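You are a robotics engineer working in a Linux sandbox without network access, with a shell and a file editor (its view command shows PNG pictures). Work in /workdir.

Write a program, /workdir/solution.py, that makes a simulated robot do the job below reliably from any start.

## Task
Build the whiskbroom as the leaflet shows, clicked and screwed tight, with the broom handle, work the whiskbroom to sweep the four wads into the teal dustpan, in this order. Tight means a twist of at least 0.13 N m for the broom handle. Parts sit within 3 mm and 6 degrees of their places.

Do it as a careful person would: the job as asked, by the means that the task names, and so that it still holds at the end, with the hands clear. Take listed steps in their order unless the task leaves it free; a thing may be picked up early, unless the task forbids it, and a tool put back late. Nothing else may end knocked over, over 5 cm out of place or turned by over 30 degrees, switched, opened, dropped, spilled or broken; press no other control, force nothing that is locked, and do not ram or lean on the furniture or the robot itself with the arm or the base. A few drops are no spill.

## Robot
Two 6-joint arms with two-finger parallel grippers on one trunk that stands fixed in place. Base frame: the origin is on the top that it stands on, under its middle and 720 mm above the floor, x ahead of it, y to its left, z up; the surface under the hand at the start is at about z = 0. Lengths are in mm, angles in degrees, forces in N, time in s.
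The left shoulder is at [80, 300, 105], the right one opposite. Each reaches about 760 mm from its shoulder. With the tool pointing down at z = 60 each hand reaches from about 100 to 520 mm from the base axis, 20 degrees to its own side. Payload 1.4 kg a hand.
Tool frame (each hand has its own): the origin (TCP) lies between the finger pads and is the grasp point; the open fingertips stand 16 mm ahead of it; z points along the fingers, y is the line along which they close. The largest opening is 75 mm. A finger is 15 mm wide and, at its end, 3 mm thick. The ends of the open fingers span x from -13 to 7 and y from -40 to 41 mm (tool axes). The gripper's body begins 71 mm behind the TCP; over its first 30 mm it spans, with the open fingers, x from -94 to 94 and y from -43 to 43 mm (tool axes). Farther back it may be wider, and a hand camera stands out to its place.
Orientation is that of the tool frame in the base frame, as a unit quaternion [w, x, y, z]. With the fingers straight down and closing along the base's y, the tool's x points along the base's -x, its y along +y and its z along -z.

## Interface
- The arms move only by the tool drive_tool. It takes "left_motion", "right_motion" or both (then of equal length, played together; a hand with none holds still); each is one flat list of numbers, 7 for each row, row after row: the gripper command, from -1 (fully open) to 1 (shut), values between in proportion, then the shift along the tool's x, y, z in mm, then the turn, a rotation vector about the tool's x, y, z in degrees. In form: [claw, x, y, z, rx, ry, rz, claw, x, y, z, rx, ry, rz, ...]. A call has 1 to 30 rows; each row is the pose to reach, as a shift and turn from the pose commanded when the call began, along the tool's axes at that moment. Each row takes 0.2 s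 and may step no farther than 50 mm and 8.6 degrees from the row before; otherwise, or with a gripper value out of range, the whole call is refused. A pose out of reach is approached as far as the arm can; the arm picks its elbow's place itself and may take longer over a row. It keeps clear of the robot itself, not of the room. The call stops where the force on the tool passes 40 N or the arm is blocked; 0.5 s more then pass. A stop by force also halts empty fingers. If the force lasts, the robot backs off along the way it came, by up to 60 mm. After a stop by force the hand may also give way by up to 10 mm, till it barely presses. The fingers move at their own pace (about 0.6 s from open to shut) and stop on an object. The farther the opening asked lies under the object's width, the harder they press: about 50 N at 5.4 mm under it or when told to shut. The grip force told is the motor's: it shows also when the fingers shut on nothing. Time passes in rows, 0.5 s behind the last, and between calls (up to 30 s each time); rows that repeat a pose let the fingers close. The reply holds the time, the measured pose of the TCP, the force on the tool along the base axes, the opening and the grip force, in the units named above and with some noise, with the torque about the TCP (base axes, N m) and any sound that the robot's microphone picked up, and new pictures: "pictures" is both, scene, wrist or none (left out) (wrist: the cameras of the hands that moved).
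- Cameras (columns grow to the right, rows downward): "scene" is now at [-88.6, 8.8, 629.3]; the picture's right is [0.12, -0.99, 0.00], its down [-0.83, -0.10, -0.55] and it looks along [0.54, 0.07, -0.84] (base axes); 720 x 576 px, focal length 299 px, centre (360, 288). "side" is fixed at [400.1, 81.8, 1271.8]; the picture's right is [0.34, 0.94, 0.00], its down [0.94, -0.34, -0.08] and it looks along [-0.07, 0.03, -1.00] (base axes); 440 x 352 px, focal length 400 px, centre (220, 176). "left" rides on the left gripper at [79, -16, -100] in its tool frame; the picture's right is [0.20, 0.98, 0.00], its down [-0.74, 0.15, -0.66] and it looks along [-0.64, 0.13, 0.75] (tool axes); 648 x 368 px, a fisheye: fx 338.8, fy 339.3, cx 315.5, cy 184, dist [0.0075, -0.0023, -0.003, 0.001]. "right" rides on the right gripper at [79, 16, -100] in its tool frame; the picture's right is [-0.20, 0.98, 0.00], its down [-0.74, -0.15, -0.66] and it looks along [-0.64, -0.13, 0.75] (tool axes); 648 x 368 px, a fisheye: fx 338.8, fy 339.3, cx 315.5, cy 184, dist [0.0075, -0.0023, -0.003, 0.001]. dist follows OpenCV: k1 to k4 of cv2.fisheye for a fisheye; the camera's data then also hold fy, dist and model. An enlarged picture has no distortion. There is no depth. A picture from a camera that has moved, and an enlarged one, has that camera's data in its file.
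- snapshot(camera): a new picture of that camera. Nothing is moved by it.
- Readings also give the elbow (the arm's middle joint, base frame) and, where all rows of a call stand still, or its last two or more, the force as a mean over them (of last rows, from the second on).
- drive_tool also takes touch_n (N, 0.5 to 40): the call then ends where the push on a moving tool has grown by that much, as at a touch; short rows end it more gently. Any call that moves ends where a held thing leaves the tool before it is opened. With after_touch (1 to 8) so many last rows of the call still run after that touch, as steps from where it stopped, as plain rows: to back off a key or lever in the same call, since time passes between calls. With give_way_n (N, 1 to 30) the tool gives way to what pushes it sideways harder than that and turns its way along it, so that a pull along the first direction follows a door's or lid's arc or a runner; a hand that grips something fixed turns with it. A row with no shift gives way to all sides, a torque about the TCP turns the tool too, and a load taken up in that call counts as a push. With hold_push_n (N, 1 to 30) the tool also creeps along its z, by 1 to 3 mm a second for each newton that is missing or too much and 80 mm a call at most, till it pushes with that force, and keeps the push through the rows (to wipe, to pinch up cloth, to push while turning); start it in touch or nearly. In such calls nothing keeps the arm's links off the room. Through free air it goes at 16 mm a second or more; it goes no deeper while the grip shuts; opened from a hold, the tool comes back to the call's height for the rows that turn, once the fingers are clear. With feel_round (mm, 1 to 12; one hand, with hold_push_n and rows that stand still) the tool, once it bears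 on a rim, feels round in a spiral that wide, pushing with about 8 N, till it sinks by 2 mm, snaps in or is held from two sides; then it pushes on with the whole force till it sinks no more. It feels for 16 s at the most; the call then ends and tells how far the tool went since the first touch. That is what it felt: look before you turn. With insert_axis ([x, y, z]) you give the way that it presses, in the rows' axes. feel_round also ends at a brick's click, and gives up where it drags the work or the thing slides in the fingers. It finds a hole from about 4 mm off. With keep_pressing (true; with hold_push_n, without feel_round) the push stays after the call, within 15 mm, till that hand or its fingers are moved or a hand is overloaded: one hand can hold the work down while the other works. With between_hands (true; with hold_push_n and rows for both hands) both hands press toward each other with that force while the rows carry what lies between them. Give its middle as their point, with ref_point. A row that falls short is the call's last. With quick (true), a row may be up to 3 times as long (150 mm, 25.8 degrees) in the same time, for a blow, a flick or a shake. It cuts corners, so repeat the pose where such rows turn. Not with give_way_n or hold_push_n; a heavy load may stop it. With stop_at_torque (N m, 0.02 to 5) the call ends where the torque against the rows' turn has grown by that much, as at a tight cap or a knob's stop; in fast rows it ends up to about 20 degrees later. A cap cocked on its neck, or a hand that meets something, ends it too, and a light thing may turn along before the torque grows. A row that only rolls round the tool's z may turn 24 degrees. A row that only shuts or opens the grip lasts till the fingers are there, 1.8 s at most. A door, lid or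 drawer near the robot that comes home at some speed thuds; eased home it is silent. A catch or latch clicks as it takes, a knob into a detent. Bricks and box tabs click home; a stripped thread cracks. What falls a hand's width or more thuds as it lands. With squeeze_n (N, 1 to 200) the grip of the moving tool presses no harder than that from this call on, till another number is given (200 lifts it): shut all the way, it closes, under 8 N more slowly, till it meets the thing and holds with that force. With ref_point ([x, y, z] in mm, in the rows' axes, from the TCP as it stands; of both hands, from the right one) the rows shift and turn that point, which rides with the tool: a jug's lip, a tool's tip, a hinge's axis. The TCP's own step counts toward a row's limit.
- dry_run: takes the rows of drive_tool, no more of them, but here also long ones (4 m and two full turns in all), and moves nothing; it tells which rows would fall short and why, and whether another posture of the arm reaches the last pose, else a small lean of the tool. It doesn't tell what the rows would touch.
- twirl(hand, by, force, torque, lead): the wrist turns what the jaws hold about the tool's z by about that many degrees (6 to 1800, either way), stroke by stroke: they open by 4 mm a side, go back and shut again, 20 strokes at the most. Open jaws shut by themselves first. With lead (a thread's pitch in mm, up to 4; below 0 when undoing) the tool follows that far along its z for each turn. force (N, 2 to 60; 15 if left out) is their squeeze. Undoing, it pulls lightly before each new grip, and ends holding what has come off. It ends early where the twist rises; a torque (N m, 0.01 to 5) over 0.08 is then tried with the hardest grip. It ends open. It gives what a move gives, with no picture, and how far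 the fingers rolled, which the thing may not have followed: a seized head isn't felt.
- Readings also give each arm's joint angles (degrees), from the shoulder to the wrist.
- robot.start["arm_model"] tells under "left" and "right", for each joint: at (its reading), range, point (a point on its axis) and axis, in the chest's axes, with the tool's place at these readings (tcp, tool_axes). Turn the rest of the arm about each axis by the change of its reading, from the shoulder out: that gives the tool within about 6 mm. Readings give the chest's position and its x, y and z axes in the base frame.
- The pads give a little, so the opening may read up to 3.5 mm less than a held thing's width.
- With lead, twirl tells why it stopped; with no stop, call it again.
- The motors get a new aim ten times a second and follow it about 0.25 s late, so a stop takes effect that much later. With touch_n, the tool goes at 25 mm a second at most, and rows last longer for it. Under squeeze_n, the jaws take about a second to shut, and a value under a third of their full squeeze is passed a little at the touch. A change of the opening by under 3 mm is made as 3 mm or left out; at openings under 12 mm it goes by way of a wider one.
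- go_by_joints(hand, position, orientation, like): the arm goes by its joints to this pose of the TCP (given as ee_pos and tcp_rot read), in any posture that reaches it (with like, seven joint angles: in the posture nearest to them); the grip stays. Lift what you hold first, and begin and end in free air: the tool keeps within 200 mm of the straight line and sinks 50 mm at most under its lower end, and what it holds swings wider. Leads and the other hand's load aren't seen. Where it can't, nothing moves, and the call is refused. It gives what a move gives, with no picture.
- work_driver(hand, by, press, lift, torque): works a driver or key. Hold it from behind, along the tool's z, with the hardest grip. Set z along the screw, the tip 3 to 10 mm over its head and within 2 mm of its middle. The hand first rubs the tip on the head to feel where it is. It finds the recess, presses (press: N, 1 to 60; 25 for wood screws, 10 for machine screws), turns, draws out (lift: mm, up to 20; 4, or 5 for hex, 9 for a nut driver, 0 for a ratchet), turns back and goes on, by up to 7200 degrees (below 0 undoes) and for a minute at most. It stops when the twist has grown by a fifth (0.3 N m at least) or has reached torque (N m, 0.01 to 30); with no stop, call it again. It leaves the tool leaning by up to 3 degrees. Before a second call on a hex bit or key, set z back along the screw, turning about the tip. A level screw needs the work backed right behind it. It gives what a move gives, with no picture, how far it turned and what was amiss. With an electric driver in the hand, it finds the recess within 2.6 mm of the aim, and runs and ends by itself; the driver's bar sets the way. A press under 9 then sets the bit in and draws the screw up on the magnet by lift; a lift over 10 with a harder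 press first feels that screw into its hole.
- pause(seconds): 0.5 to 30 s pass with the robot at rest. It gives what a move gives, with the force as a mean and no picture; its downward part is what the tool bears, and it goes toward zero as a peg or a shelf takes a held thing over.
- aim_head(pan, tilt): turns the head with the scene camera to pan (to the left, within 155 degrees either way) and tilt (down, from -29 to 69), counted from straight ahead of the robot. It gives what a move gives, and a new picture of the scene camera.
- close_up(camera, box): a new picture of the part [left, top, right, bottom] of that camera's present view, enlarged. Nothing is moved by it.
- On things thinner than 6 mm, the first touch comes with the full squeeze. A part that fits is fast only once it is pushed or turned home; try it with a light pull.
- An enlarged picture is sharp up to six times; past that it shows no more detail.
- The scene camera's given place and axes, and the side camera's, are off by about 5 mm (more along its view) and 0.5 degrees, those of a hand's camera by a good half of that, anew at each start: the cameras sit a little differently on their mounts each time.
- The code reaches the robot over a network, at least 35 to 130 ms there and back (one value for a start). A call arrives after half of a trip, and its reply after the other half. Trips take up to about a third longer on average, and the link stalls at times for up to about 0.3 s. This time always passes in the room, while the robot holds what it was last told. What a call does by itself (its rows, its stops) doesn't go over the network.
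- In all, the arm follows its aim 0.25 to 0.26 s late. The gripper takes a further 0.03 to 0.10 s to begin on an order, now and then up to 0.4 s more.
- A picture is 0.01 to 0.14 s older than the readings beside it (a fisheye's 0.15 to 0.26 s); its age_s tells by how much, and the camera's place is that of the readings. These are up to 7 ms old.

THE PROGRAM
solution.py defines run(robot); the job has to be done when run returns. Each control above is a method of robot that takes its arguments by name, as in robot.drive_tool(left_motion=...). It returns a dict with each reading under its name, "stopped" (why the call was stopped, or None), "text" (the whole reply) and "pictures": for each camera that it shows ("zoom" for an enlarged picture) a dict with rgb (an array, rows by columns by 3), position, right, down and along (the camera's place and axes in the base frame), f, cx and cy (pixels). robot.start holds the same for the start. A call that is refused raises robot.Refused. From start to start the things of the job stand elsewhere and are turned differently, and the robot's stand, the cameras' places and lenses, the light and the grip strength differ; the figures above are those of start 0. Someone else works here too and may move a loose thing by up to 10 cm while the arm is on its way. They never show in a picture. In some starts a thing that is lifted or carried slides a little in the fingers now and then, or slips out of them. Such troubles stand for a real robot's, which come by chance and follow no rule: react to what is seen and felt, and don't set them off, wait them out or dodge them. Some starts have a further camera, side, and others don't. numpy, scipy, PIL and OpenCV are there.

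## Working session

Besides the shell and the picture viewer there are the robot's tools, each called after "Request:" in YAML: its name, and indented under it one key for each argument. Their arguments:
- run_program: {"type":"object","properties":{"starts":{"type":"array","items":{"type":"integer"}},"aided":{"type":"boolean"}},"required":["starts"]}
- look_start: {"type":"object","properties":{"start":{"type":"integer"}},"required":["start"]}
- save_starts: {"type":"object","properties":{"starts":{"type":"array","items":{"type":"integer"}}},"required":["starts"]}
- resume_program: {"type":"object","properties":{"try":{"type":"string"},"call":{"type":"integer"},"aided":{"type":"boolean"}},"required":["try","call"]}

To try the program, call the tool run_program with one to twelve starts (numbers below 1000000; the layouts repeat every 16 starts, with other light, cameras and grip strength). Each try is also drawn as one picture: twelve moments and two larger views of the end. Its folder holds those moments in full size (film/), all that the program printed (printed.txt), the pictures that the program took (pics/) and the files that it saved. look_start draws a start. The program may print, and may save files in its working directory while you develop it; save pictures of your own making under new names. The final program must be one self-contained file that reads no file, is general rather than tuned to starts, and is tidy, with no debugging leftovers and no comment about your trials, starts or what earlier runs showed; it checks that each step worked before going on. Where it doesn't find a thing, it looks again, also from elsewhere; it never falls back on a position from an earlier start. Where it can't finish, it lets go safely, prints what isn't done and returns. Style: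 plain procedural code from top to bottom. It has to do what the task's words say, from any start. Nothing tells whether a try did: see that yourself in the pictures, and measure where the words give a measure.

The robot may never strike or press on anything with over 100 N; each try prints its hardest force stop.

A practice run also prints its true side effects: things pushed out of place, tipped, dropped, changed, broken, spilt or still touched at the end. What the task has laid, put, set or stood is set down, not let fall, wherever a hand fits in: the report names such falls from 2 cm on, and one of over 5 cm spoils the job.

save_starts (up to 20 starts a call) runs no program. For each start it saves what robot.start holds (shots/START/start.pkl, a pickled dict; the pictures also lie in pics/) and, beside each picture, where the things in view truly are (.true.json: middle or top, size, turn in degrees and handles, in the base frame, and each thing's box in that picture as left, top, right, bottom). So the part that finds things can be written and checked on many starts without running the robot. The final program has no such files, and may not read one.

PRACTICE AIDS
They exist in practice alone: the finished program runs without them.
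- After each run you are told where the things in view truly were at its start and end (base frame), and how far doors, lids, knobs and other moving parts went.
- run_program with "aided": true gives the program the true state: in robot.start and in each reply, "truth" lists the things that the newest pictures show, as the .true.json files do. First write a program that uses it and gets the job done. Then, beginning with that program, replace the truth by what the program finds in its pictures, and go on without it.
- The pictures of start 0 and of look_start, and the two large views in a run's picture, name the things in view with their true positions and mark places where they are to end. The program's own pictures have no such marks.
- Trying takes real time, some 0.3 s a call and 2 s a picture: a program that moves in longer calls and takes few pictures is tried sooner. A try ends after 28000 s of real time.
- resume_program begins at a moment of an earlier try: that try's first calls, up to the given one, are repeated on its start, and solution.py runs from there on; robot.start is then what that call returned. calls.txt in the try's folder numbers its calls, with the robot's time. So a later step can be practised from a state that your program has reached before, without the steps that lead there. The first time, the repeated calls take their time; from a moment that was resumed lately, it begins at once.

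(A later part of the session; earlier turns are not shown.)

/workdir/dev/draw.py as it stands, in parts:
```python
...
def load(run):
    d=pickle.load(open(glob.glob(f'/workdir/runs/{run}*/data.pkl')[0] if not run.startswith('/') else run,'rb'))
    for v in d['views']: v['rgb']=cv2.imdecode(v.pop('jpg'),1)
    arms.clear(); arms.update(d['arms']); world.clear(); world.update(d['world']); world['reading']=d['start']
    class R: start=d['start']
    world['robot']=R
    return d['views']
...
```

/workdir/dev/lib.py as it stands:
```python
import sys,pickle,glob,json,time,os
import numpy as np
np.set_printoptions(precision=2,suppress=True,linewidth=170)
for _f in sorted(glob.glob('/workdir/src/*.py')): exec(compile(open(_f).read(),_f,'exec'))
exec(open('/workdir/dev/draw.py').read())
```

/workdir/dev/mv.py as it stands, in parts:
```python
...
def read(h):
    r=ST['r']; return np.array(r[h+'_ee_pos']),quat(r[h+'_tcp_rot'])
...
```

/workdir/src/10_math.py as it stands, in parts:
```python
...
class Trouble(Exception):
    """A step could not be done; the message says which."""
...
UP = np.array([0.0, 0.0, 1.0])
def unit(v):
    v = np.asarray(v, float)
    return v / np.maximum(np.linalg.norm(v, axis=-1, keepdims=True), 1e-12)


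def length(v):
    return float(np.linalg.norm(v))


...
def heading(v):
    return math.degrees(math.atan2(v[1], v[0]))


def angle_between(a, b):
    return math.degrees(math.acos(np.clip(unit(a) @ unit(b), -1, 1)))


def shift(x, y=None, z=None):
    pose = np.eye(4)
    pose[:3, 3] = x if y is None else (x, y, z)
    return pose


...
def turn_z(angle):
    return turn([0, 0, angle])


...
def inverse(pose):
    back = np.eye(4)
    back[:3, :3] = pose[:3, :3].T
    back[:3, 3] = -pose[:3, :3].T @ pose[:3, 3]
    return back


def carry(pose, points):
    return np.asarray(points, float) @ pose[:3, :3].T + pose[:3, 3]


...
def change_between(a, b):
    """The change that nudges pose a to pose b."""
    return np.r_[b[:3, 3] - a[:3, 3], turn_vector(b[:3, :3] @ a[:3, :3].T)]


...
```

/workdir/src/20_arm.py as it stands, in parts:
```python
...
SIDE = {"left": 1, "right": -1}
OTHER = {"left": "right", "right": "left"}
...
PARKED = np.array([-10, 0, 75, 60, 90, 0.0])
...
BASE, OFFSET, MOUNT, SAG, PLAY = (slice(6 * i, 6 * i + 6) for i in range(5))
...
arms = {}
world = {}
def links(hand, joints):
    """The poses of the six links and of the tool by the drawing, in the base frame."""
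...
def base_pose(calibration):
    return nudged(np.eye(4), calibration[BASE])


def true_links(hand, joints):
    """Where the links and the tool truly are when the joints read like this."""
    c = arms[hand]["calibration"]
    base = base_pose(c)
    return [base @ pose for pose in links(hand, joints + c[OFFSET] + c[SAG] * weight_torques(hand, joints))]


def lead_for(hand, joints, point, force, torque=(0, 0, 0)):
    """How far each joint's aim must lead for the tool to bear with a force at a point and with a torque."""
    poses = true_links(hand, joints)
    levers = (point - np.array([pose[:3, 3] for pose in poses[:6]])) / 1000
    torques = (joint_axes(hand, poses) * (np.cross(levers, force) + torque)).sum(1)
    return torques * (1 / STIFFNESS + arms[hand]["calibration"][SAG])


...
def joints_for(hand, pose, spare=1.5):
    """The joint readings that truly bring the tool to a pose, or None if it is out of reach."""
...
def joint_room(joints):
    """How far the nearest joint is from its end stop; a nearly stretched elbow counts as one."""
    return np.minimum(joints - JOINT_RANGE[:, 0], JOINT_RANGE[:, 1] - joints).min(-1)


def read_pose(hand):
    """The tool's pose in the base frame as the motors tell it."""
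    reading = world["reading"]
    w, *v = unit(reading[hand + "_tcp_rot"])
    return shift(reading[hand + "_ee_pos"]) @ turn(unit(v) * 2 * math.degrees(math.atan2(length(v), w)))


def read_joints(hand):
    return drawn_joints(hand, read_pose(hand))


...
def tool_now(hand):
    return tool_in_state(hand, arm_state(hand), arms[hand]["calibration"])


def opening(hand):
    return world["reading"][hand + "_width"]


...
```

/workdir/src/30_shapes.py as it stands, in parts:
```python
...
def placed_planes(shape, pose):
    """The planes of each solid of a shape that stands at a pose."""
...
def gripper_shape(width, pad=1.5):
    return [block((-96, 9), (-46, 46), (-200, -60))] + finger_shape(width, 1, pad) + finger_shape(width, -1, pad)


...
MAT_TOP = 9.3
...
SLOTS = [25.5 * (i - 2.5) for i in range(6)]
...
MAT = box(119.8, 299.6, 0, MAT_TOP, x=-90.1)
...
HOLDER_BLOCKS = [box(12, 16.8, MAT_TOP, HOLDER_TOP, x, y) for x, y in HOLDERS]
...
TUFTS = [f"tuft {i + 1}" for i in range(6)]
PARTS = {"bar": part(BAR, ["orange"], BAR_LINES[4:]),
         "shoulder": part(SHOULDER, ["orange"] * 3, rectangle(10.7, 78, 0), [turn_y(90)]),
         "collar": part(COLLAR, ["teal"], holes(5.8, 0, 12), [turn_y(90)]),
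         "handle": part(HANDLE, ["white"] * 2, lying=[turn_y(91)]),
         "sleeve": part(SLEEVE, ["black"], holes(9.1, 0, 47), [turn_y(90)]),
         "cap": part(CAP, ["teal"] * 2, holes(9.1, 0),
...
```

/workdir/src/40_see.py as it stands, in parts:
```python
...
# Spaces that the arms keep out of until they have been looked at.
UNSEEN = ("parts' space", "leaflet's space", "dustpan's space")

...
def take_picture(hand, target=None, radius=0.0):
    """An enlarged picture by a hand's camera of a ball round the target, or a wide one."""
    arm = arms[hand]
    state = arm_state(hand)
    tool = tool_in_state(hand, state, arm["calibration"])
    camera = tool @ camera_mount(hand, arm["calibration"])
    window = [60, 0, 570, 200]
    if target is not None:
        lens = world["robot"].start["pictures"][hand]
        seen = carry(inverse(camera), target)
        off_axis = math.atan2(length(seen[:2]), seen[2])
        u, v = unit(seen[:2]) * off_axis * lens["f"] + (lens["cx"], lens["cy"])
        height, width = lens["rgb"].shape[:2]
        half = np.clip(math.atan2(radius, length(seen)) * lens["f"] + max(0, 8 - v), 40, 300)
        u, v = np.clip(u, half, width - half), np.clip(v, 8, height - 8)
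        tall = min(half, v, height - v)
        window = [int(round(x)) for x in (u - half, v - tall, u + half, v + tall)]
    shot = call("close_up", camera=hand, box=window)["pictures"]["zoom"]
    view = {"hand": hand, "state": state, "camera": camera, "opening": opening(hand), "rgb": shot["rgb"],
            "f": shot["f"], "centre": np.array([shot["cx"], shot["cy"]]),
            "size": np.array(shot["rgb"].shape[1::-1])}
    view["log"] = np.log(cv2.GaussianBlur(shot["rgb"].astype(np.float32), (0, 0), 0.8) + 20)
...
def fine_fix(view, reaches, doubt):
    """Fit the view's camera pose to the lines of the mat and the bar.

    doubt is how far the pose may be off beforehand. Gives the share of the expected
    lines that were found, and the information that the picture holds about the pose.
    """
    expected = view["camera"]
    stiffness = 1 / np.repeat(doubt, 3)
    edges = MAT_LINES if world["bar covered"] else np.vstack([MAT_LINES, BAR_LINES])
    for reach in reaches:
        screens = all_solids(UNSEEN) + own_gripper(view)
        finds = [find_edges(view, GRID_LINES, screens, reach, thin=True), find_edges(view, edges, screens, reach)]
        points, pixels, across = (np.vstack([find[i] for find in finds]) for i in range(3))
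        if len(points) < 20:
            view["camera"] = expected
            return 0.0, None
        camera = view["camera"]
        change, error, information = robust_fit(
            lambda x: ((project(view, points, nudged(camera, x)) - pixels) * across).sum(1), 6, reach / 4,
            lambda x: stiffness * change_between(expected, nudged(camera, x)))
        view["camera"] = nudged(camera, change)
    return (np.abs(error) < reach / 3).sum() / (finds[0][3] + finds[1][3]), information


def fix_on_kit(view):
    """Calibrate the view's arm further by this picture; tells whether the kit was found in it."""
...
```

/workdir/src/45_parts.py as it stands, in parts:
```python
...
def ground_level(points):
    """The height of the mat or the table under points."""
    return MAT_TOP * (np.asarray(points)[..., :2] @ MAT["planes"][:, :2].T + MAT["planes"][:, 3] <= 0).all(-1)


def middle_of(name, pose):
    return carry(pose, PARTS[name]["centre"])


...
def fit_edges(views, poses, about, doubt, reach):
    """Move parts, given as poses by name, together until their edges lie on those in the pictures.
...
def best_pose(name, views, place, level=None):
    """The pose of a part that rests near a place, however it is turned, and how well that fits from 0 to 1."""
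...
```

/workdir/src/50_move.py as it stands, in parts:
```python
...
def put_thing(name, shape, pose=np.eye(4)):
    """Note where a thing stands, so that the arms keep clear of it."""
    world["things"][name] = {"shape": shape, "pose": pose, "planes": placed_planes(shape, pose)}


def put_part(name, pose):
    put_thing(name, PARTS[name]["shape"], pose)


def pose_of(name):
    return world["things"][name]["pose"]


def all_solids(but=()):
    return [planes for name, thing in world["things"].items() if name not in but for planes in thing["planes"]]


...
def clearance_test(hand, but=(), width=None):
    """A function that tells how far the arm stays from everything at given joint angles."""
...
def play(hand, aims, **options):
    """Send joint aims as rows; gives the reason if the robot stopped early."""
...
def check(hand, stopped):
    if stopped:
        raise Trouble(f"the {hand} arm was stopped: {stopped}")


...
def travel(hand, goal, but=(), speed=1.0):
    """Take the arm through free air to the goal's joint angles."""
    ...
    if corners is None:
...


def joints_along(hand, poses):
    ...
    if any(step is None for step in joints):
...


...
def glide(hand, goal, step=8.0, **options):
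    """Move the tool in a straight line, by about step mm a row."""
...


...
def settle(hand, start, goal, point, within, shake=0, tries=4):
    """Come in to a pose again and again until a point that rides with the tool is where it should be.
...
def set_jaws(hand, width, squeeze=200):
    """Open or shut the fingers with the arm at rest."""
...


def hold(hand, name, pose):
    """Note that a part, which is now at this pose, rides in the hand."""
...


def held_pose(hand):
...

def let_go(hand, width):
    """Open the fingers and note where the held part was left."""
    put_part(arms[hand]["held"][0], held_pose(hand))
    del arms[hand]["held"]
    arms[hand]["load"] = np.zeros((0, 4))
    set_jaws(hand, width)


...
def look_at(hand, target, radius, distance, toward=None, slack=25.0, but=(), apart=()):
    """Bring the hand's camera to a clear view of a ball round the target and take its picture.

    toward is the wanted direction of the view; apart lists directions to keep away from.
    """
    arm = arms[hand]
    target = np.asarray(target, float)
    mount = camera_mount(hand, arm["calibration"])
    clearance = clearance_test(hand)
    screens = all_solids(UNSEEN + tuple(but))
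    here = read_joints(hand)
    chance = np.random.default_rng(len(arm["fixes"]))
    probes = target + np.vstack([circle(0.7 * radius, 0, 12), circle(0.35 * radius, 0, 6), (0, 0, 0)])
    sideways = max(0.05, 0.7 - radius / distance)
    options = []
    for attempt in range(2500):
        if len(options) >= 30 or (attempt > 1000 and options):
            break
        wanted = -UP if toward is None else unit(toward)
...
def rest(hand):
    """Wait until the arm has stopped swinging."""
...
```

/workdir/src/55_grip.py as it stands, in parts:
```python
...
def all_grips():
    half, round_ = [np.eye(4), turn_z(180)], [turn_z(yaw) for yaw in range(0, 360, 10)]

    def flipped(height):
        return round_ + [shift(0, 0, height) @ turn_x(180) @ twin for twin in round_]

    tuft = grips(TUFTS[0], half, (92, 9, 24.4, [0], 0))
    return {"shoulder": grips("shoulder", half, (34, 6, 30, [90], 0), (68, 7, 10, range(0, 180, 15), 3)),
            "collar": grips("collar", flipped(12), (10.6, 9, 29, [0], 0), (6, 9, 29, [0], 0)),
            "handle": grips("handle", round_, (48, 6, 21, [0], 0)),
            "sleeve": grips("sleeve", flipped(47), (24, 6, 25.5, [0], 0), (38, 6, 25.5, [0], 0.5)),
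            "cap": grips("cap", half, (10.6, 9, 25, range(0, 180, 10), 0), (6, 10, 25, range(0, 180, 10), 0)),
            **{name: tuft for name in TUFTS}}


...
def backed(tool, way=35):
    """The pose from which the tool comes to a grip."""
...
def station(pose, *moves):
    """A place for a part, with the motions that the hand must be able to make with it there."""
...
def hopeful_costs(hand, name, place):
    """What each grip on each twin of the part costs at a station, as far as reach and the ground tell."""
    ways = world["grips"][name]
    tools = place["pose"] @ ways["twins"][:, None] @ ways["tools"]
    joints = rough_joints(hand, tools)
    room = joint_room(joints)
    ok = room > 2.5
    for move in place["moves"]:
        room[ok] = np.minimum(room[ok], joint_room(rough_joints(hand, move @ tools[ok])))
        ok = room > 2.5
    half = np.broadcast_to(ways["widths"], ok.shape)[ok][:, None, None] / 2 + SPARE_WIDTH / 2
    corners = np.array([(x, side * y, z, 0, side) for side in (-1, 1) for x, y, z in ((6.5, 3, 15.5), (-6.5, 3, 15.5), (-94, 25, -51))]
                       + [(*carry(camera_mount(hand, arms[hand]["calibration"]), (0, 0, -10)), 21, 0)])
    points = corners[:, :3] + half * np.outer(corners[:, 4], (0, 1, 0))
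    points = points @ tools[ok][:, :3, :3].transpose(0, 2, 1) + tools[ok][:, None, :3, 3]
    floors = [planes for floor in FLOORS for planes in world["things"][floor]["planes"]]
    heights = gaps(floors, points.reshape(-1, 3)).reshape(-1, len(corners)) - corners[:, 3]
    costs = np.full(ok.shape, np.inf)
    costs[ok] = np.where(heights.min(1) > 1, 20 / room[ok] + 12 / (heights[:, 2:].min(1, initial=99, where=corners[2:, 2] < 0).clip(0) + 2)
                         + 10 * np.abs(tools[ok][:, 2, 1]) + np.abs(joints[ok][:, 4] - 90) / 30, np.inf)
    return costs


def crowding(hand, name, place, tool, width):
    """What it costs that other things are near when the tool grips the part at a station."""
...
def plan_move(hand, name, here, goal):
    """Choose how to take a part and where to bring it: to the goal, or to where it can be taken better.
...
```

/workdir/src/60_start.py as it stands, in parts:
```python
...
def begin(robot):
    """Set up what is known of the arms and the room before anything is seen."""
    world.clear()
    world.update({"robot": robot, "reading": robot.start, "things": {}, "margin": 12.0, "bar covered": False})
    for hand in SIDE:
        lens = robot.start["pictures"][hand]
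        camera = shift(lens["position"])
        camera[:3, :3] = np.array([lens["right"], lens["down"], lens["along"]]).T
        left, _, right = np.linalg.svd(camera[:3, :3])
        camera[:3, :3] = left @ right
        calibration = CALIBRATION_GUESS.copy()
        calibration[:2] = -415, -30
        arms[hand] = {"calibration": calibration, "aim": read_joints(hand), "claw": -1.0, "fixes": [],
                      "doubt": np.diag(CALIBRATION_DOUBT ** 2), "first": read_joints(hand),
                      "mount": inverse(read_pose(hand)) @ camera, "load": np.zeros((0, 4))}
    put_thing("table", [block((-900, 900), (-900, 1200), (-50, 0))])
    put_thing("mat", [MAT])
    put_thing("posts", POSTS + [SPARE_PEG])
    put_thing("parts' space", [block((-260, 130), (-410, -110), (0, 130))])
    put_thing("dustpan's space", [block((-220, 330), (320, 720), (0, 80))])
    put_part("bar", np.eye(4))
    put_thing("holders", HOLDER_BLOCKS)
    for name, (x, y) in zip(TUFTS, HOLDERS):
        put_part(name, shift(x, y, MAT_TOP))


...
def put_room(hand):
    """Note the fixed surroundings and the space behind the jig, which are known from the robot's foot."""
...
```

```bash
cd /workdir; python3 - <<'E'
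import re
def sub(f,a,b):
    s=open(f).read(); assert a in s,(f,a); open(f,'w').write(s.replace(a,b,1))
sub('src/40_see.py','''        lens = world["robot"].start["pictures"][hand]
        seen =''','''        focal, centre, (height, width) = arm["lens"]
        seen =''')
sub('src/40_see.py','''off_axis * lens["f"] + (lens["cx"], lens["cy"])
        height, width = lens["rgb"].shape[:2]
''','''off_axis * focal + centre
''')
sub('src/40_see.py','length(seen)) * lens["f"] +','length(seen)) * focal +')
sub('src/60_start.py','''"load": np.zeros((0, 4))}''','''"load": np.zeros((0, 4)),
                      "lens": (lens["f"], (lens["cx"], lens["cy"]), lens["rgb"].shape[:2])}''')
sub('src/60_start.py','''"bar covered": False})''','''"built": ["bar"]})''')
sub('src/40_see.py','''world["bar covered"]''','''"shoulder" in world["built"]''')
sub('src/50_move.py','''    screens = all_solids(UNSEEN + tuple(but))
''','''    screens = all_solids(UNSEEN + tuple(but)) + placed_planes(gripper_shape(opening(OTHER[hand])), tool_now(OTHER[hand]))
''')
sub('src/45_parts.py','''    """The height of the mat or the table under points."""
    return MAT_TOP * (np.asarray(points)[..., :2] @ MAT["planes"][:, :2].T + MAT["planes"][:, 3] <= 0).all(-1)
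''','''    """The height of the table, the mat or a holder under points."""
    return np.max([body["corners"][:, 2].max() * (np.asarray(points)[..., :2] @ body["planes"][:, :2].T + body["planes"][:, 3] <= 0).all(-1)
                   for body in [MAT] + HOLDER_BLOCKS], 0)
''')
E
python3 - <<'E'
exec(open('/workdir/dev/lib.py').read())
print(MAT['planes']); print(ground_level(np.array([[0,0],[100,0],[-150,155]])))
E
```

```text
[[  -1.    -0.    -0.  -209.9]
 [   0.    -1.     0.  -299.6]
 [  -0.    -0.    -1.    -0. ]
 [  -0.    -0.     1.    -9.3]
 [   0.     1.    -0.  -299.6]
 [   1.    -0.    -0.   -29.7]]
[9.3 0.  9.3]
```

```bash
cd /workdir; python3 - <<'E'
def sub(f,a,b):
    s=open(f).read(); assert a in s,(f,a); open(f,'w').write(s.replace(a,b,1))
s=open('src/45_parts.py').read()
a=s.index('    return np.max([body["corners"][:, 2].max()'); b=s.index('def middle_of')
s=s[:a]+'''    flat = np.asarray(points)[..., :2]
    tops = [(body["corners"].min(0), body["corners"].max(0)) for body in [MAT] + HOLDER_BLOCKS]
    return np.max([high[2] * ((flat > low[:2]) & (flat < high[:2])).all(-1) for low, high in tops], 0)


'''+s[b:]
open('src/45_parts.py','w').write(s)
E
cat > src/70_fetch.py <<'E'
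# ---------------------------------------------------------------- fetching parts


def study(hand, target, radius, distance, toward=None, **options):
    """Look at a place; a wide picture from the same spot tells where exactly the camera is."""
    view = look_at(hand, target, radius, distance, toward, **options)
    wide = take_picture(hand)
    if fix_on_kit(wide):
        view["camera"] = wide["camera"]
    return view


def direction_of(view, target):
    return unit(target - view["camera"][:3, 3])


def inspect(hand, name):
    """Look closely at a part from two sides; tells whether it is near where it was last seen."""
    middle, radius = middle_of(name, pose_of(name)), PARTS[name]["radius"]
    views = []
    for side in (-1, 1):
        toward = carry(turn_z(heading(middle - true_links(hand, PARKED)[0][:3, 3]) + 45 * side), (1, 0, -1))
        views.append(study(hand, middle, radius + 20, 130 + 1.3 * radius, toward, but=[name],
                           apart=[direction_of(view, middle) for view in views]))
    world["things"].pop(name)
    pose, fit = best_pose(name, views, middle)
    if fit > 0.6:
        put_part(name, pose)
    return fit > 0.6


def take(hand, name, tool, width):
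    """Close the fingers on a part at a pose of the tool, after a last look at it."""
    set_jaws(hand, width + SPARE_WIDTH)
    travel(hand, joints_along(hand, [backed(tool)])[0])
    rest(hand)
    pose = pose_of(name)
    middle = middle_of(name, pose)
    view = take_picture(hand, middle, PARTS[name]["radius"] + 15)
    motion, share = fit_edges([view], {name: pose}, shift(middle), np.array([1.5, 1.5, 0.7, 0.2, 0.2, 1]), 3)
    if share < 0.3:
        raise Trouble(f"the {name} is not where it was seen")
    pose, tool = motion @ pose, motion @ tool
    glide(hand, backed(tool, 8), 6)
    settle(hand, backed(tool, 8), tool, np.zeros(3), 1.2)
    set_jaws(hand, 0)
    if abs(opening(hand) - width + 1) > 4:
        set_jaws(hand, width + SPARE_WIDTH)
        glide(hand, backed(tool))
        raise Trouble(f"the fingers missed the {name}")
    off_middle = carry(inverse(tool_now(hand)), tool[:3, 3])[1]
    hold(hand, name, shift(-off_middle * tool[:3, 1]) @ pose)


def tool_for(hand, pose):
    """The tool's pose that brings the held part to a pose."""
    return pose @ inverse(arms[hand]["held"][1])


def set_down(hand, pose):
    """Stand the held part at a pose and take the hand away."""
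    travel(hand, joints_along(hand, [shift(0, 0, 15) @ tool_for(hand, pose)])[0])
    rest(hand)
    check_hold(hand, [take_picture(hand, middle_of(*held(hand)), PARTS[held(hand)[0]]["radius"] + 10)])
    tool = tool_for(hand, pose)
    glide(hand, shift(0, 0, 5) @ tool, 4)
    glide(hand, shift(0, 0, -0.7) @ tool, 1.5)
    let_go(hand, opening(hand) + SPARE_WIDTH, pose)
    glide(hand, backed(tool), 6)


def held(hand):
    return arms[hand]["held"][0], held_pose(hand)


def check_hold(hand, views):
    """Measure how the part sits in the fingers."""
    name, pose = held(hand)
    motion, share = fit_edges(views, {name: pose}, tool_now(hand), np.array([3, 1, 3, 1, 5, 1.0]), 4)
    hold(hand, name, motion @ pose)
    return share


def fetch(hand, name, goal):
    """Take a part so that it can be brought to its station; gives the pose that it is to have there."""
    for _ in range(4):
        if name not in TUFTS and name != "handle" and not inspect(hand, name):
            raise Trouble(f"the {name} is not where it was seen")
        tool, width, pose, at_goal = plan_move(hand, name, station(pose_of(name)), goal)
        take(hand, name, tool, width)
        glide(hand, shift(0, 0, 45) @ tool_now(hand), 6)
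        if at_goal:
            return pose
        set_down(hand, pose)
    raise Trouble(f"the {name} could not be taken the right way")


# ---------------------------------------------------------------- fitting parts


def watch_joint(hand, joint, radius):
    """Pictures by both hands of the held part over the broom, each lined up on the broom."""
    views = [take_picture(side, joint, radius) for side in (hand, OTHER[hand])]
    built = {name: pose_of(name) for name in world["built"]}
    for view in views:
        motion, view["share"] = fit_edges([view], built, shift(joint), np.array([1.5, 1.5, 1.5, 0.4, 0.4, 0.4]), 3)
        view["camera"] = inverse(motion) @ view["camera"]
    return views


def push(hand, point, force, rows=3):
    """Bear down with a force at a point from where the tool is, and ease off again."""
    joints = read_joints(hand)
    lead = lead_for(hand, joints, point, -force * UP)
    check(hand, play(hand, [joints + lead * share for share in (0.3, 0.6, 0.85) + (1,) * rows]))
    pressed = tool_now(hand)
    play(hand, [(read_joints(hand) + arms[hand]["aim"]) / 2, read_joints(hand)])
    return pressed


def enter(hand, seat, entry, radius):
    """Bring the held part's underside a little way onto what takes it; entry is the way from there to its seat."""
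    name = arms[hand]["held"][0]
    rim = shift(0, 0, entry) @ seat
    over = shift(0, 0, 18 if name in TUFTS else 10) @ rim
    travel(hand, joints_along(hand, [tool_for(hand, over)])[0])
    look = carry(rim, (0, 0, radius / 3))
    if not (name in TUFTS and len(world["built"]) > 1):
        sight = carry(turn_z(heading(tool_now(hand)[:3, 2]) + 90 * SIDE[hand]), (1, 0, -0.35))
        study(OTHER[hand], look, radius, 170 + radius, sight, slack=15, but=world["built"])
    for attempt in range(4):
        rest(hand)
        share = check_hold(hand, watch_joint(hand, look, radius))
        tip = arms[hand]["held"][1][:3, 3]
        start, goal = tool_for(hand, shift(0, 0, 9) @ rim), tool_for(hand, shift(0, 0, 2) @ rim)
        glide(hand, start, 4)
        lead = settle(hand, start, goal, tip, 0.6, shake=1)
        down = joints_along(hand, [tool_for(hand, shift(0, 0, -depth) @ rim) for depth in (0, 2, 4, 6, 7, 7)])
        check(hand, play(hand, [joints + lead for joints in down]))
        if held_pose(hand)[2, 3] < rim[2, 3] - 4:
            return
        glide(hand, tool_for(hand, over), 4)
    raise Trouble(f"the {name} did not go on")
E
python3 - <<'E'
def sub(f,a,b):
    s=open(f).read(); assert a in s,(f,a); open(f,'w').write(s.replace(a,b,1))
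sub('/workdir/src/50_move.py','''def let_go(hand, width):
    """Open the fingers and note where the held part was left."""
    put_part(arms[hand]["held"][0], held_pose(hand))
''','''def let_go(hand, width, pose):
    """Open the fingers and note where the held part was left."""
    put_part(arms[hand]["held"][0], pose)
''')
E
cat > dev/t31.py <<'E'
exec(open('dev/lib.py').read())
SEAT={"shoulder": (101, 12.7), "collar": (154.2, 22.8), "handle": (166.2, 11), "sleeve": (224.2, 57), "cap": (273.2, 8)}
G=all_grips()
for n in sys.argv[1:]:
    a,w=pickle.load(open(f'v/state{n}.pkl','rb')); arms.clear(); arms.update(a); world.clear(); world.update(w); world['grips']=G
    for k in UNSEEN: world['things'].pop(k,0)
    put_thing('holders',HOLDER_BLOCKS)
    world['reading']=dict(world['reading'])
    from scipy.spatial.transform import Rotation as Rot
    for h in SIDE:
        P=links(h,PARKED)[-1]; world['reading'][h+'_ee_pos']=P[:3,3]; world['reading'][h+'_tcp_rot']=Rot.from_matrix(P[:3,:3]).as_quat()[[3,0,1,2]]
    print('layout',n)
    def show(h,name,goal):
        for i in range(4):
            t=time.time()
            try: tool,width,pose,ok=plan_move(h,name,station(pose_of(name)),goal)
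            except Trouble as e: print('  ',e,round(time.time()-t)); return
            t2=pose@inverse(pose_of(name))@tool
            f=lambda T:'h%.0f l%.0f cam%s'%(heading(T[:3,2]),angle_between(T[:3,2],-UP),'lo' if T[2,0]<0 else 'hi')
            print('  ',name,'grip z%.1f'%carry(inverse(pose_of(name)),tool[:3,3])[2],f(tool),'->',pose[:3,3].round(),f(t2),'%.1fs'%(time.time()-t))
            put_part(name,pose)
            if ok: return
    for name,sl in zip([TUFTS[i] for i in (3,4,5,0,1,2)],SLOTS):
        if n==sys.argv[1]: show('left',name,station(shift(0,sl,16.7+17),shift(0,0,86)))
        put_part(name,shift(0,sl,16.7))
    for name,(z,e) in SEAT.items():
        if name not in world['things']: continue
        mv=[shift(0,0,e+10)]+([turn_z(-a) for a in (30,60,90)] if name=='handle' else [])
        show('right',name,station(shift(0,0,z),*mv)); put_part(name,shift(0,0,z))
E
python3 dev/t31.py 1 0 3 5 7
```

```text
layout 1
   tuft 4 grip z98.7 h0 l42 camlo -> [ -0. -64.  34.] h0 l42 camlo 0.0s
   tuft 5 grip z98.7 h0 l42 camlo -> [ -0. -38.  34.] h0 l42 camlo 0.1s
   tuft 6 grip z99.0 h0 l39 camlo -> [  0. -13.  34.] h0 l39 camlo 0.1s
   tuft 1 grip z99.3 h0 l36 camlo -> [ 0. 13. 34.] h0 l36 camlo 0.1s
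   tuft 2 grip z99.8 h0 l30 camlo -> [ 0. 38. 34.] h0 l30 camlo 0.1s
   the left hand found no way to take the tuft 3 1
   shoulder grip z39.0 h90 l33 camlo -> [  0.   0. 101.] h90 l33 camlo 0.0s
   collar grip z18.1 h0 l33 camlo -> [  0.  -0. 154.] h50 l33 camlo 0.1s
   handle grip z52.0 h30 l48 camlo -> [  0.  -0. 166.] h90 l48 camlo 0.0s
   sleeve grip z41.8 h31 l57 camlo -> [  0.   0. 224.] h50 l51 camlo 0.0s
   cap grip z-0.7 h-165 l22 camhi -> [-132.   38.   22.] h66 l42 camlo 1.6s
   cap grip z8.7 h82 l13 camlo -> [  0.   0. 273.] h50 l102 camlo 0.0s
layout 0
   shoulder grip z39.2 h90 l30 camlo -> [  0.   0. 101.] h90 l30 camlo 0.0s
   collar grip z18.1 h16 l33 camlo -> [  0.  -0. 154.] h50 l33 camlo 0.0s
   handle grip z52.2 h40 l45 camlo -> [  0.   0. 166.] h90 l45 camlo 0.0s
   sleeve grip z27.8 h-13 l51 camlo -> [  0.   0. 224.] h50 l51 camlo 0.0s
   cap grip z12.9 h-19 l75 camhi -> [  0.   0. 273.] h110 l75 camhi 0.0s
layout 3
   shoulder grip z67.3 h9 l4 camlo -> [  0.   0. 101.] h-0 l96 camlo 0.0s
   collar grip z17.9 h31 l36 camlo -> [ -0.   0. 154.] h40 l36 camlo 0.0s
   handle grip z51.5 h30 l54 camlo -> [ -0.   0. 166.] h80 l54 camlo 0.0s
   sleeve grip z41.3 h13 l57 camlo -> [  0.   0. 224.] h40 l57 camlo 0.0s
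   cap grip z15.5 h81 l43 camlo -> [  0.   0. 273.] h10 l57 camlo 0.0s
layout 5
   shoulder grip z72.4 h8 l48 camlo -> [ -0.   0. 101.] h-15 l51 camhi 0.0s
   collar grip z17.9 h-20 l36 camlo -> [  0.   0. 154.] h40 l36 camlo 0.1s
   handle grip z51.5 h30 l54 camlo -> [ -0.   0. 166.] h80 l54 camlo 0.0s
   sleeve grip z41.3 h16 l57 camlo -> [ -0.   0. 224.] h40 l57 camlo 0.1s
   cap grip z16.3 h-14 l51 camlo -> [  0.  -0. 273.] h40 l51 camlo 0.0s
layout 7
   shoulder grip z38.7 h90 l39 camlo -> [  0.  -0. 101.] h90 l39 camlo 0.0s
   collar grip z19.3 h-8 l15 camlo -> [-125.  -40.    9.] h50 l15 camlo 0.5s
   collar grip z17.9 h50 l36 camlo -> [  0.   0. 154.] h40 l36 camlo 0.0s
   handle grip z51.8 h30 l51 camlo -> [  0.   0. 166.] h90 l51 camlo 0.0s
   sleeve grip z27.5 h-14 l54 camlo -> [  0.   0. 224.] h40 l54 camlo 0.0s
   cap grip z3.4 h86 l39 camlo -> [-132.  -28.   22.] h-42 l16 camhi 3.1s
   cap grip z15.1 h111 l30 camhi -> [-150.  155.   41.] h40 l60 camlo 3.0s
   cap grip z15.9 h120 l54 camlo -> [ -0.   0. 273.] h40 l54 camlo 0.2s
```

```bash
cd /workdir; cat > dev/t32.py <<'E'
import sys; sys.argv=['x']; exec(open('dev/t31.py').read())
a,w=pickle.load(open(f'v/state1.pkl','rb')); arms.update(a); world.update(w); world['grips']=G
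for k in UNSEEN: world['things'].pop(k,0)
put_thing('holders',HOLDER_BLOCKS)
from scipy.spatial.transform import Rotation as Rot
for h in SIDE:
    P=links(h,PARKED)[-1]; world['reading'][h+'_ee_pos']=P[:3,3]; world['reading'][h+'_tcp_rot']=Rot.from_matrix(P[:3,:3]).as_quat()[[3,0,1,2]]
for i,sl in zip((3,4,5,0,1),SLOTS): put_part(TUFTS[i],shift(0,sl,16.7))
n='tuft 3'; here=station(pose_of(n)); goal=station(shift(0,SLOTS[5],33.7),shift(0,0,86))
c0,c1=hopeful_costs('left',n,here),hopeful_costs('left',n,goal)
for g,T in enumerate(G[n]['tools']):
    l=angle_between(T[:3,2],-UP)
    if T[0,2]>0 and l<50: print(round(l),c0[0,g].round(1),c1[0,g].round(1),joints_for('left',here['pose']@T,-50).round(),crowding('left',n,here,here['pose']@T,24.4),crowding('left',n,goal,goal['pose']@T,24.4), clearance_test('left',(n,'table','mat'),39)(joints_for('left',here['pose']@T,-50)).round(1))
E
python3 dev/t32.py
```

```text
0 3.9 inf [ -4. -10. 117.  74.  88.   0.] 0.0 inf 20.2
3 2.9 inf [ -4. -13. 119.  72.  88.  -0.] 0.0 inf 17.8
6 2.3 inf [ -4. -16. 121.  70.  88.  -0.] 0.0 inf 15.7
9 2.0 inf [ -4. -19. 123.  68.  88.  -0.] 0.0 inf 14.0
12 1.7 inf [ -4. -22. 125.  66.  88.  -0.] 0.0 inf 12.7
15 1.5 inf [ -4. -25. 126.  64.  88.  -1.] 0.2858734011099906 inf 7.8
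18 1.4 inf [ -5. -28. 128.  62.  87.  -1.] 2.237946447775977 inf 3.1
21 1.3 7.0 [ -5. -31. 130.  61.  87.  -1.] inf 0.4987308271953399 -1.3
24 1.2 3.2 [ -5. -35. 132.  59.  87.  -1.] inf 0.542512720925822 -5.4
27 1.1 2.3 [ -5. -38. 134.  57.  87.  -1.] inf 0.5813723809795626 -9.1
30 1.1 1.9 [ -6. -41. 136.  55.  86.  -1.] inf 0.6144224270097167 -12.3
33 1.0 1.7 [ -6. -45. 138.  54.  86.  -1.] inf 0.6409111993263255 -18.7
36 1.0 1.6 [ -6. -48. 140.  52.  85.  -2.] inf 0.660272603120742 -25.9
39 1.0 1.5 [ -7. -52. 142.  51.  85.  -2.] inf 0.6721638702180566 -33.0
42 1.0 1.5 [ -7. -55. 144.  49.  84.  -2.] inf 0.676486350643738 -39.8
45 1.0 1.5 [ -8. -59. 146.  48.  84.  -2.] inf 0.6733867845208035 -46.2
48 1.2 1.6 [ -9. -63. 148.  47.  83.  -2.] inf 0.6632393464865431 -51.7
```

```bash
cd /workdir; grep -h "lean\|STOP" runs/01[23]_start1/log.txt | cut -c1-170; python3 - <<'E'
import json,glob,pickle
for n in range(16):
    T={}
    for f in glob.glob(f'shots/{n}/**/*.true.json',recursive=True):
        j=json.load(open(f)); j=j if isinstance(j,list) else j.get('things',j)
        for t in j: T[t['name']]=t
    b=T.get('bristle bar'); print(n,b and (b['centre'],b['yaw']),end='; ')
E
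```

```text
[48 t=84 cpu=10] tuft 4 lean 34 20.003754967222847
[46 t=84 cpu=10] tuft 4 lean 34 19.886584701119745
[88 t=142 cpu=11] tuft 5 lean 30 19.647048008864317
[132 t=201 cpu=11] tuft 6 lean 28 36.55504612201524
[175 t=276 cpu=12] tuft 1 lean 24 19.941917842305173
0 ([395.0, 41.0, 95.0], -92.0); 1 ([392.0, 36.0, 95.0], -89.0); 2 ([365.0, 40.0, 95.0], -90.0); 3 ([432.0, 39.0, 95.0], -91.0); 4 ([448.0, 29.0, 95.0], -83.0); 5 ([415.0, 40.0, 95.0], -90.0); 6 ([402.0, 38.0, 95.0], -89.0); 7 ([415.0, 40.0, 95.0], -90.0); 8 ([465.0, 40.0, 95.0], -90.0); 9 ([415.0, 40.0, 95.0], -90.0); 10 ([408.0, 56.0, 95.0], -89.0); 11 ([448.0, -8.0, 95.0], -93.0); 12 ([366.0, 36.0, 95.0], -94.0); 13 ([465.0, -10.0, 95.0], -90.0); 14 ([444.0, 14.0, 95.0], -86.0); 15 ([415.0, 40.0, 95.0], -90.0); 
```

```bash
cd /workdir; sed -i 's/tuft = grips(TUFTS\[0\], half, (92, 9, 24.4, \[0\], 0))/tuft = grips(TUFTS[0], half, (92, 9, 24.4, [0], 0), (92, 9, 18, [90], 0))/' src/55_grip.py
cat > dev/t32.py <<'E'
import sys; sys.argv=['x']; exec(open('dev/t31.py').read())
from scipy.spatial.transform import Rotation as Rot
BARS={0:(395,41,-92),2:(365,40,-90),4:(448,29,-83),8:(465,40,-90),11:(448,-8,-93),12:(366,36,-94),13:(465,-10,-90),14:(444,14,-86)}
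for st in (2,5):
 for L,(bx,by,yaw) in BARS.items():
  a,w=pickle.load(open(f'v/state{st}.pkl','rb')); arms.update(a); world.update(w); world['grips']=G
  old={2:(365,40,-90),5:(415,40,-90)}[st]
  D=inverse(shift(bx,by,0)@turn_z(yaw+90))@shift(old[0],old[1],0)@turn_z(old[2]+90)
  for k in UNSEEN+('leaflet','shoulder','cap','sleeve','collar'): world['things'].pop(k,0)
  put_thing('holders',HOLDER_BLOCKS)
  for h in SIDE:
    c=arms[h]['calibration']; c[BASE]=change_between(np.eye(4),D@base_pose(c))
    P=links(h,PARKED)[-1]; world['reading'][h+'_ee_pos']=P[:3,3]; world['reading'][h+'_tcp_rot']=Rot.from_matrix(P[:3,:3]).as_quat()[[3,0,1,2]]
  put_room('left'); world['things'].pop("leaflet's space")
  out=''
  for i,sl in zip((3,4,5,0,1,2),SLOTS):
    n=TUFTS[i]
    try:
        T,wd,pose,ok=plan_move('left',n,station(pose_of(n)),station(shift(0,sl,33.7),shift(0,0,86)))
        T2=pose@inverse(pose_of(n))@T
        out+=' | h%4.0f l%2.0f %s g%2.0f/%2.0f r%2.0f'%(heading(T[:3,2]),angle_between(T[:3,2],-UP),'lo' if T[2,0]<0 else 'hi',min(clearance_test('left',(n,'mat','table'),wd+15)(joints_for('left',x)) for x in (T,backed(T))),clearance_test('left',(n,'mat','table'),wd+15)(joints_for('left',T2)),joint_room(joints_for('left',shift(0,0,86)@T2,-9)))
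    except Trouble: out+=' | FAIL'
    put_part(n,shift(0,sl,16.7))
  print('%2d'%L,out)
E
python3 dev/t32.py
```

```text
 0  | h   0 l39 lo g17/20 r18 | h   0 l39 lo g17/ 7 r22 | h   0 l36 lo g20/ 7 r21 | h   0 l33 lo g21/ 7 r19 | h   0 l27 lo g 8/ 6 r13 | h   0 l21 lo g 2/ 7 r 7
 2  | h   0 l39 lo g17/19 r16 | h   0 l39 lo g17/ 7 r20 | h   0 l36 lo g20/ 6 r19 | h   0 l33 lo g21/ 6 r18 | h   0 l24 lo g 4/ 6 r 9 | FAIL
 4  | h   0 l48 lo g 4/21 r13 | h   0 l45 lo g 8/ 8 r19 | h   0 l42 lo g13/ 8 r20 | h   0 l39 lo g20/ 7 r19 | h   0 l39 lo g20/ 7 r23 | h   0 l30 lo g12/ 7 r13
 8  | h   0 l45 lo g 9/21 r19 | h   0 l42 lo g13/ 8 r23 | h   0 l42 lo g13/ 8 r27 | h   0 l39 lo g20/ 7 r25 | h   0 l36 lo g20/ 7 r23 | h   0 l36 lo g23/ 7 r26
11  | h   0 l48 lo g 4/21 r12 | h   0 l45 lo g 9/ 8 r18 | h   0 l42 lo g13/ 8 r22 | h   0 l39 lo g20/ 8 r21 | h   0 l39 lo g20/ 7 r25 | h   0 l36 lo g25/ 7 r23
12  | h   0 l39 lo g17/19 r19 | h   0 l36 lo g20/ 7 r18 | h   0 l36 lo g20/ 6 r21 | h   0 l33 lo g21/ 6 r20 | h   0 l21 lo g 2/ 7 r 6 | h  90 l24 hi g52/14 r 4
13  | h   0 l54 lo g 3/21 r18 | h   0 l48 lo g 4/ 9 r14 | h   0 l45 lo g 8/ 8 r19 | h   0 l42 lo g20/ 8 r23 | h   0 l39 lo g20/ 8 r22 | h   0 l39 lo g29/ 7 r25
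14  | h   0 l48 lo g 4/21 r12 | h   0 l45 lo g 8/ 8 r20 | h   0 l42 lo g13/ 8 r20 | h   0 l39 lo g20/ 7 r20 | h   0 l39 lo g20/ 7 r24 | h   0 l33 lo g10/ 7 r17
 0  | h   0 l42 lo g13/20 r18 | h   0 l42 lo g12/ 7 r22 | h   0 l39 lo g16/ 7 r21 | h   0 l39 lo g20/ 7 r23 | h   0 l33 lo g13/ 6 r17 | h   0 l27 lo g11/ 7 r10
 2  | h   0 l42 lo g12/20 r16 | h   0 l42 lo g12/ 7 r20 | h   0 l39 lo g16/ 7 r19 | h   0 l36 lo g20/ 6 r18 | h   0 l30 lo g 9/ 6 r12 | FAIL
 4  | h -90 l36 hi g 6/47 r35 | h   0 l45 lo g 9/ 8 r12 | h   0 l45 lo g 8/ 8 r19 | h   0 l45 lo g18/ 8 r24 | h   0 l42 lo g19/ 7 r23 | h   0 l39 lo g14/ 7 r21
 8  | h   0 l48 lo g 4/21 r19 | h   0 l45 lo g 9/ 8 r22 | h   0 l42 lo g13/ 8 r21 | h   0 l42 lo g19/ 8 r25 | h   0 l39 lo g20/ 7 r22 | h   0 l39 lo g40/ 7 r25
11  | h -90 l36 hi g 7/52 r11 | h   0 l48 lo g 4/ 9 r19 | h   0 l45 lo g 9/ 8 r22 | h   0 l42 lo g19/ 8 r21 | h   0 l42 lo g19/ 8 r25 | h   0 l39 lo g43/ 7 r22
12  | h   0 l42 lo g13/20 r19 | h   0 l39 lo g16/ 7 r18 | h   0 l39 lo g16/ 7 r21 | h   0 l36 lo g20/ 6 r20 | h   0 l27 lo g11/ 6 r 9 | h   0 l21 lo g 4/ 7 r 3
13  | h -90 l36 hi g 7/46 r 7 | h -90 l45 hi g 7/63 r10 | h   0 l45 lo g 9/ 9 r 9 | h   0 l45 lo g19/ 8 r22 | h   0 l42 lo g19/ 8 r21 | h   0 l42 lo g49/ 8 r25
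14  | h -90 l36 hi g 6/42 r37 | h   0 l45 lo g 9/ 8 r10 | h   0 l45 lo g 8/ 8 r20 | h   0 l45 lo g18/ 8 r24 | h   0 l42 lo g19/ 7 r23 | h   0 l39 lo g19/ 7 r21
```

```bash
cd /workdir; cat > dev/t33.py <<'E'
import sys; sys.argv=['x']; exec(open('dev/t31.py').read())
a,w=pickle.load(open(f'v/state2.pkl','rb')); arms.update(a); world.update(w); world['grips']=G
for k in UNSEEN: world['things'].pop(k,0)
put_thing('holders',HOLDER_BLOCKS)
from scipy.spatial.transform import Rotation as Rot
for h in SIDE:
    P=links(h,PARKED)[-1]; world['reading'][h+'_ee_pos']=P[:3,3]; world['reading'][h+'_tcp_rot']=Rot.from_matrix(P[:3,:3]).as_quat()[[3,0,1,2]]
for i,sl in zip((3,4,5,0,1),SLOTS): put_part(TUFTS[i],shift(0,sl,16.7))
n='tuft 3'; here=station(pose_of(n)); goal=station(shift(0,SLOTS[5],33.7),shift(0,0,86))
c0,c1=hopeful_costs('left',n,here),hopeful_costs('left',n,goal)
for tw in (0,1):
 for g,T in enumerate(G[n]['tools']):
    T=G[n]['twins'][tw]@T
    l=angle_between(T[:3,2],-UP)
    if T[1,2]<-.1 and l<50 and round(l)%6==0: print(round(l),T[2,0]<0,c0[tw,g].round(1),c1[tw,g].round(1),joints_for('left',here['pose']@T,-50).round(),joints_for('left',shift(0,0,86)@goal['pose']@T,-50).round(),crowding('left',n,here,here['pose']@T,18),crowding('left',n,goal,goal['pose']@T,18), clearance_test('left',(n,'table','mat'),39)(joints_for('left',here['pose']@T,-50)).round(1))
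E
python3 dev/t33.py
```

```text
48 False inf 3.1 [-51.   8. 125.  86.  61.  31.] [  6.   3. 100.  67.  41. 102.] inf 0.0 42.0
42 False inf 3.0 [-50.   3. 125.  84.  63.  35.] [  8.   4.  95.  71.  47. 104.] inf 0.0 43.5
36 False inf 2.9 [-48.  -2. 125.  83.  65.  39.] [ 10.   5.  91.  74.  53. 105.] inf 0.0 45.0
30 False inf 3.1 [-45.  -7. 126.  81.  68.  43.] [ 13.   6.  87.  78.  60. 107.] inf 0.0 46.5
24 False inf 3.9 [-42. -11. 126.  80.  71.  48.] [ 15.   7.  82.  81.  66. 109.] inf 0.0 48.0
18 False inf 7.8 [-38. -16. 126.  78.  75.  53.] [ 18.   9.  77.  85.  72. 111.] inf 0.0 48.4
12 False inf inf [-34. -19. 126.  77.  79.  58.] [ 21.  12.  72.  89.  78. 114.] 0.0 inf 47.5
6 False 7.8 inf [-29. -23. 127.  77.  84.  63.] [ 24.  15.  66.  94.  83. 116.] 0.0 inf 46.5
6 True inf inf [  3. -28. 128.  78.  83. -85.] [ 36.  29.  44. 101.  84. -51.] 0.0 inf 44.1
12 True inf inf [ -5. -28. 127.  79.  77. -92.] [ 34.  24.  51.  96.  79. -53.] inf inf 44.6
18 True inf inf [ -12.  -26.  126.   81.   71. -100.] [ 31.  20.  57.  91.  73. -55.] inf inf 45.0
24 True inf inf [ -19.  -24.  126.   84.   66. -108.] [ 29.  16.  63.  86.  68. -57.] inf 0.0 45.7
30 True inf 4.4 [ -25.  -21.  125.   87.   62. -116.] [ 26.  13.  68.  82.  62. -58.] inf 0.0 46.4
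36 True inf 3.2 [ -31.  -17.  125.   90.   58. -124.] [ 23.  10.  74.  78.  56. -60.] inf 0.0 47.2
42 True inf 2.9 [ -36.  -13.  124.   94.   56. -131.] [ 20.   7.  79.  74.  50. -61.] inf 0.0 48.1
48 True inf 2.8 [ -40.   -8.  124.   97.   54. -138.] [ 17.   5.  84.  70.  43. -63.] inf 0.0 44.2
```

```bash
cd /workdir; python3 - <<'E'
s=open('dev/t32.py').read()
s=s.replace("for i,sl in zip((3,4,5,0,1,2),SLOTS):\n    n=TUFTS[i]\n    try:","for i,sl in ((0,3),(3,0),(1,4),(4,1),(2,5),(5,2)):\n   n=TUFTS[i]; sl=SLOTS[sl]\n   for H in SIDE:\n    try:")
s=s.replace("plan_move('left'","plan_move(H").replace("clearance_test('left'","clearance_test(H").replace("joints_for('left'","joints_for(H")
s=s.replace("    except Trouble: out+=' | FAIL'\n    put_part","        break\n    except Trouble: out+=' | FAIL'\n   put_part").replace("for st in (2,5)","for st in (2,5)")
open('dev/t32.py','w').write(s)
E
python3 dev/t32.py
```

```text
 0  | h   0 l33 lo g21/19 r19 | h   0 l39 lo g20/20 r18 | h   0 l27 lo g 8/ 6 r13 | h   0 l39 lo g20/ 7 r22 | h   0 l21 lo g 2/ 7 r 7 | h   0 l36 lo g53/ 6 r21
 2  | h   0 l33 lo g21/19 r18 | h   0 l39 lo g20/19 r16 | h   0 l24 lo g 4/ 6 r 9 | h   0 l39 lo g20/ 7 r20 | FAIL | h  90 l51 lo g21/ 3 r34 | h   0 l36 lo g32/ 6 r19
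 4  | h   0 l39 lo g20/20 r19 | h   0 l51 lo g19/21 r22 | h   0 l39 lo g20/ 7 r23 | h   0 l45 lo g19/ 8 r19 | h   0 l30 lo g12/ 7 r13 | h   0 l42 lo g53/ 7 r20
 8  | h   0 l39 lo g20/20 r25 | h   0 l48 lo g19/21 r27 | h   0 l36 lo g20/ 7 r23 | h   0 l42 lo g20/ 8 r23 | h   0 l36 lo g23/ 7 r26 | h   0 l42 lo g54/ 7 r27
11  | h   0 l39 lo g20/20 r21 | h   0 l51 lo g18/21 r22 | h   0 l39 lo g20/ 7 r25 | h   0 l48 lo g19/ 8 r26 | h   0 l36 lo g25/ 7 r23 | h   0 l42 lo g54/ 8 r22
12  | h   0 l33 lo g21/19 r20 | h   0 l39 lo g20/19 r19 | h   0 l21 lo g 2/ 7 r 6 | h   0 l36 lo g21/ 7 r18 | h  90 l24 hi g52/14 r 4 | h   0 l36 lo g51/ 6 r21
13  | h   0 l42 lo g20/20 r23 | h   0 l57 lo g18/21 r26 | h   0 l39 lo g20/ 8 r22 | h   0 l51 lo g18/ 9 r23 | h   0 l39 lo g29/ 7 r25 | h   0 l48 lo g54/ 8 r27
14  | h   0 l39 lo g20/20 r20 | h   0 l51 lo g18/21 r21 | h   0 l39 lo g20/ 7 r24 | h   0 l45 lo g19/ 8 r20 | h   0 l33 lo g10/ 7 r17 | h   0 l42 lo g53/ 7 r20
 0  | h   0 l39 lo g20/19 r23 | h   0 l45 lo g19/20 r23 | h   0 l33 lo g13/ 6 r17 | h   0 l42 lo g19/ 7 r22 | h   0 l27 lo g11/ 7 r10 | h   0 l39 lo g53/ 7 r21
 2  | h   0 l36 lo g20/19 r18 | h   0 l45 lo g19/20 r20 | h   0 l30 lo g 9/ 6 r12 | h   0 l42 lo g19/ 7 r20 | FAIL | FAIL | h   0 l39 lo g50/ 6 r19
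 4  | h   0 l45 lo g18/20 r24 | h   0 l54 lo g18/21 r22 | h   0 l42 lo g19/ 7 r23 | h   0 l48 lo g18/ 8 r19 | h   0 l39 lo g14/ 7 r21 | h   0 l45 lo g53/ 8 r19
 8  | h   0 l42 lo g19/20 r25 | h   0 l51 lo g18/21 r27 | h   0 l39 lo g20/ 7 r22 | h   0 l45 lo g19/ 8 r22 | h   0 l39 lo g40/ 7 r25 | h   0 l45 lo g54/ 8 r27
11  | h   0 l42 lo g19/20 r21 | h   0 l54 lo g18/21 r23 | h   0 l42 lo g19/ 8 r25 | h   0 l51 lo g18/ 9 r27 | h   0 l39 lo g43/ 7 r22 | h   0 l48 lo g54/ 8 r28
12  | h   0 l36 lo g20/19 r20 | h   0 l42 lo g19/20 r19 | h   0 l27 lo g11/ 6 r 9 | h   0 l39 lo g20/ 7 r18 | h   0 l21 lo g 4/ 7 r 3 | h   0 l39 lo g53/ 6 r21
13  | h   0 l45 lo g19/21 r22 | h   0 l60 lo g17/22 r27 | h   0 l42 lo g19/ 8 r21 | h   0 l54 lo g18/ 9 r24 | h   0 l42 lo g49/ 8 r25 | h   0 l51 lo g50/ 8 r28
14  | h   0 l45 lo g18/20 r24 | h   0 l54 lo g18/21 r22 | h   0 l42 lo g19/ 7 r23 | h   0 l48 lo g18/ 8 r19 | h   0 l39 lo g19/ 7 r21 | h   0 l48 lo g53/ 8 r25
```

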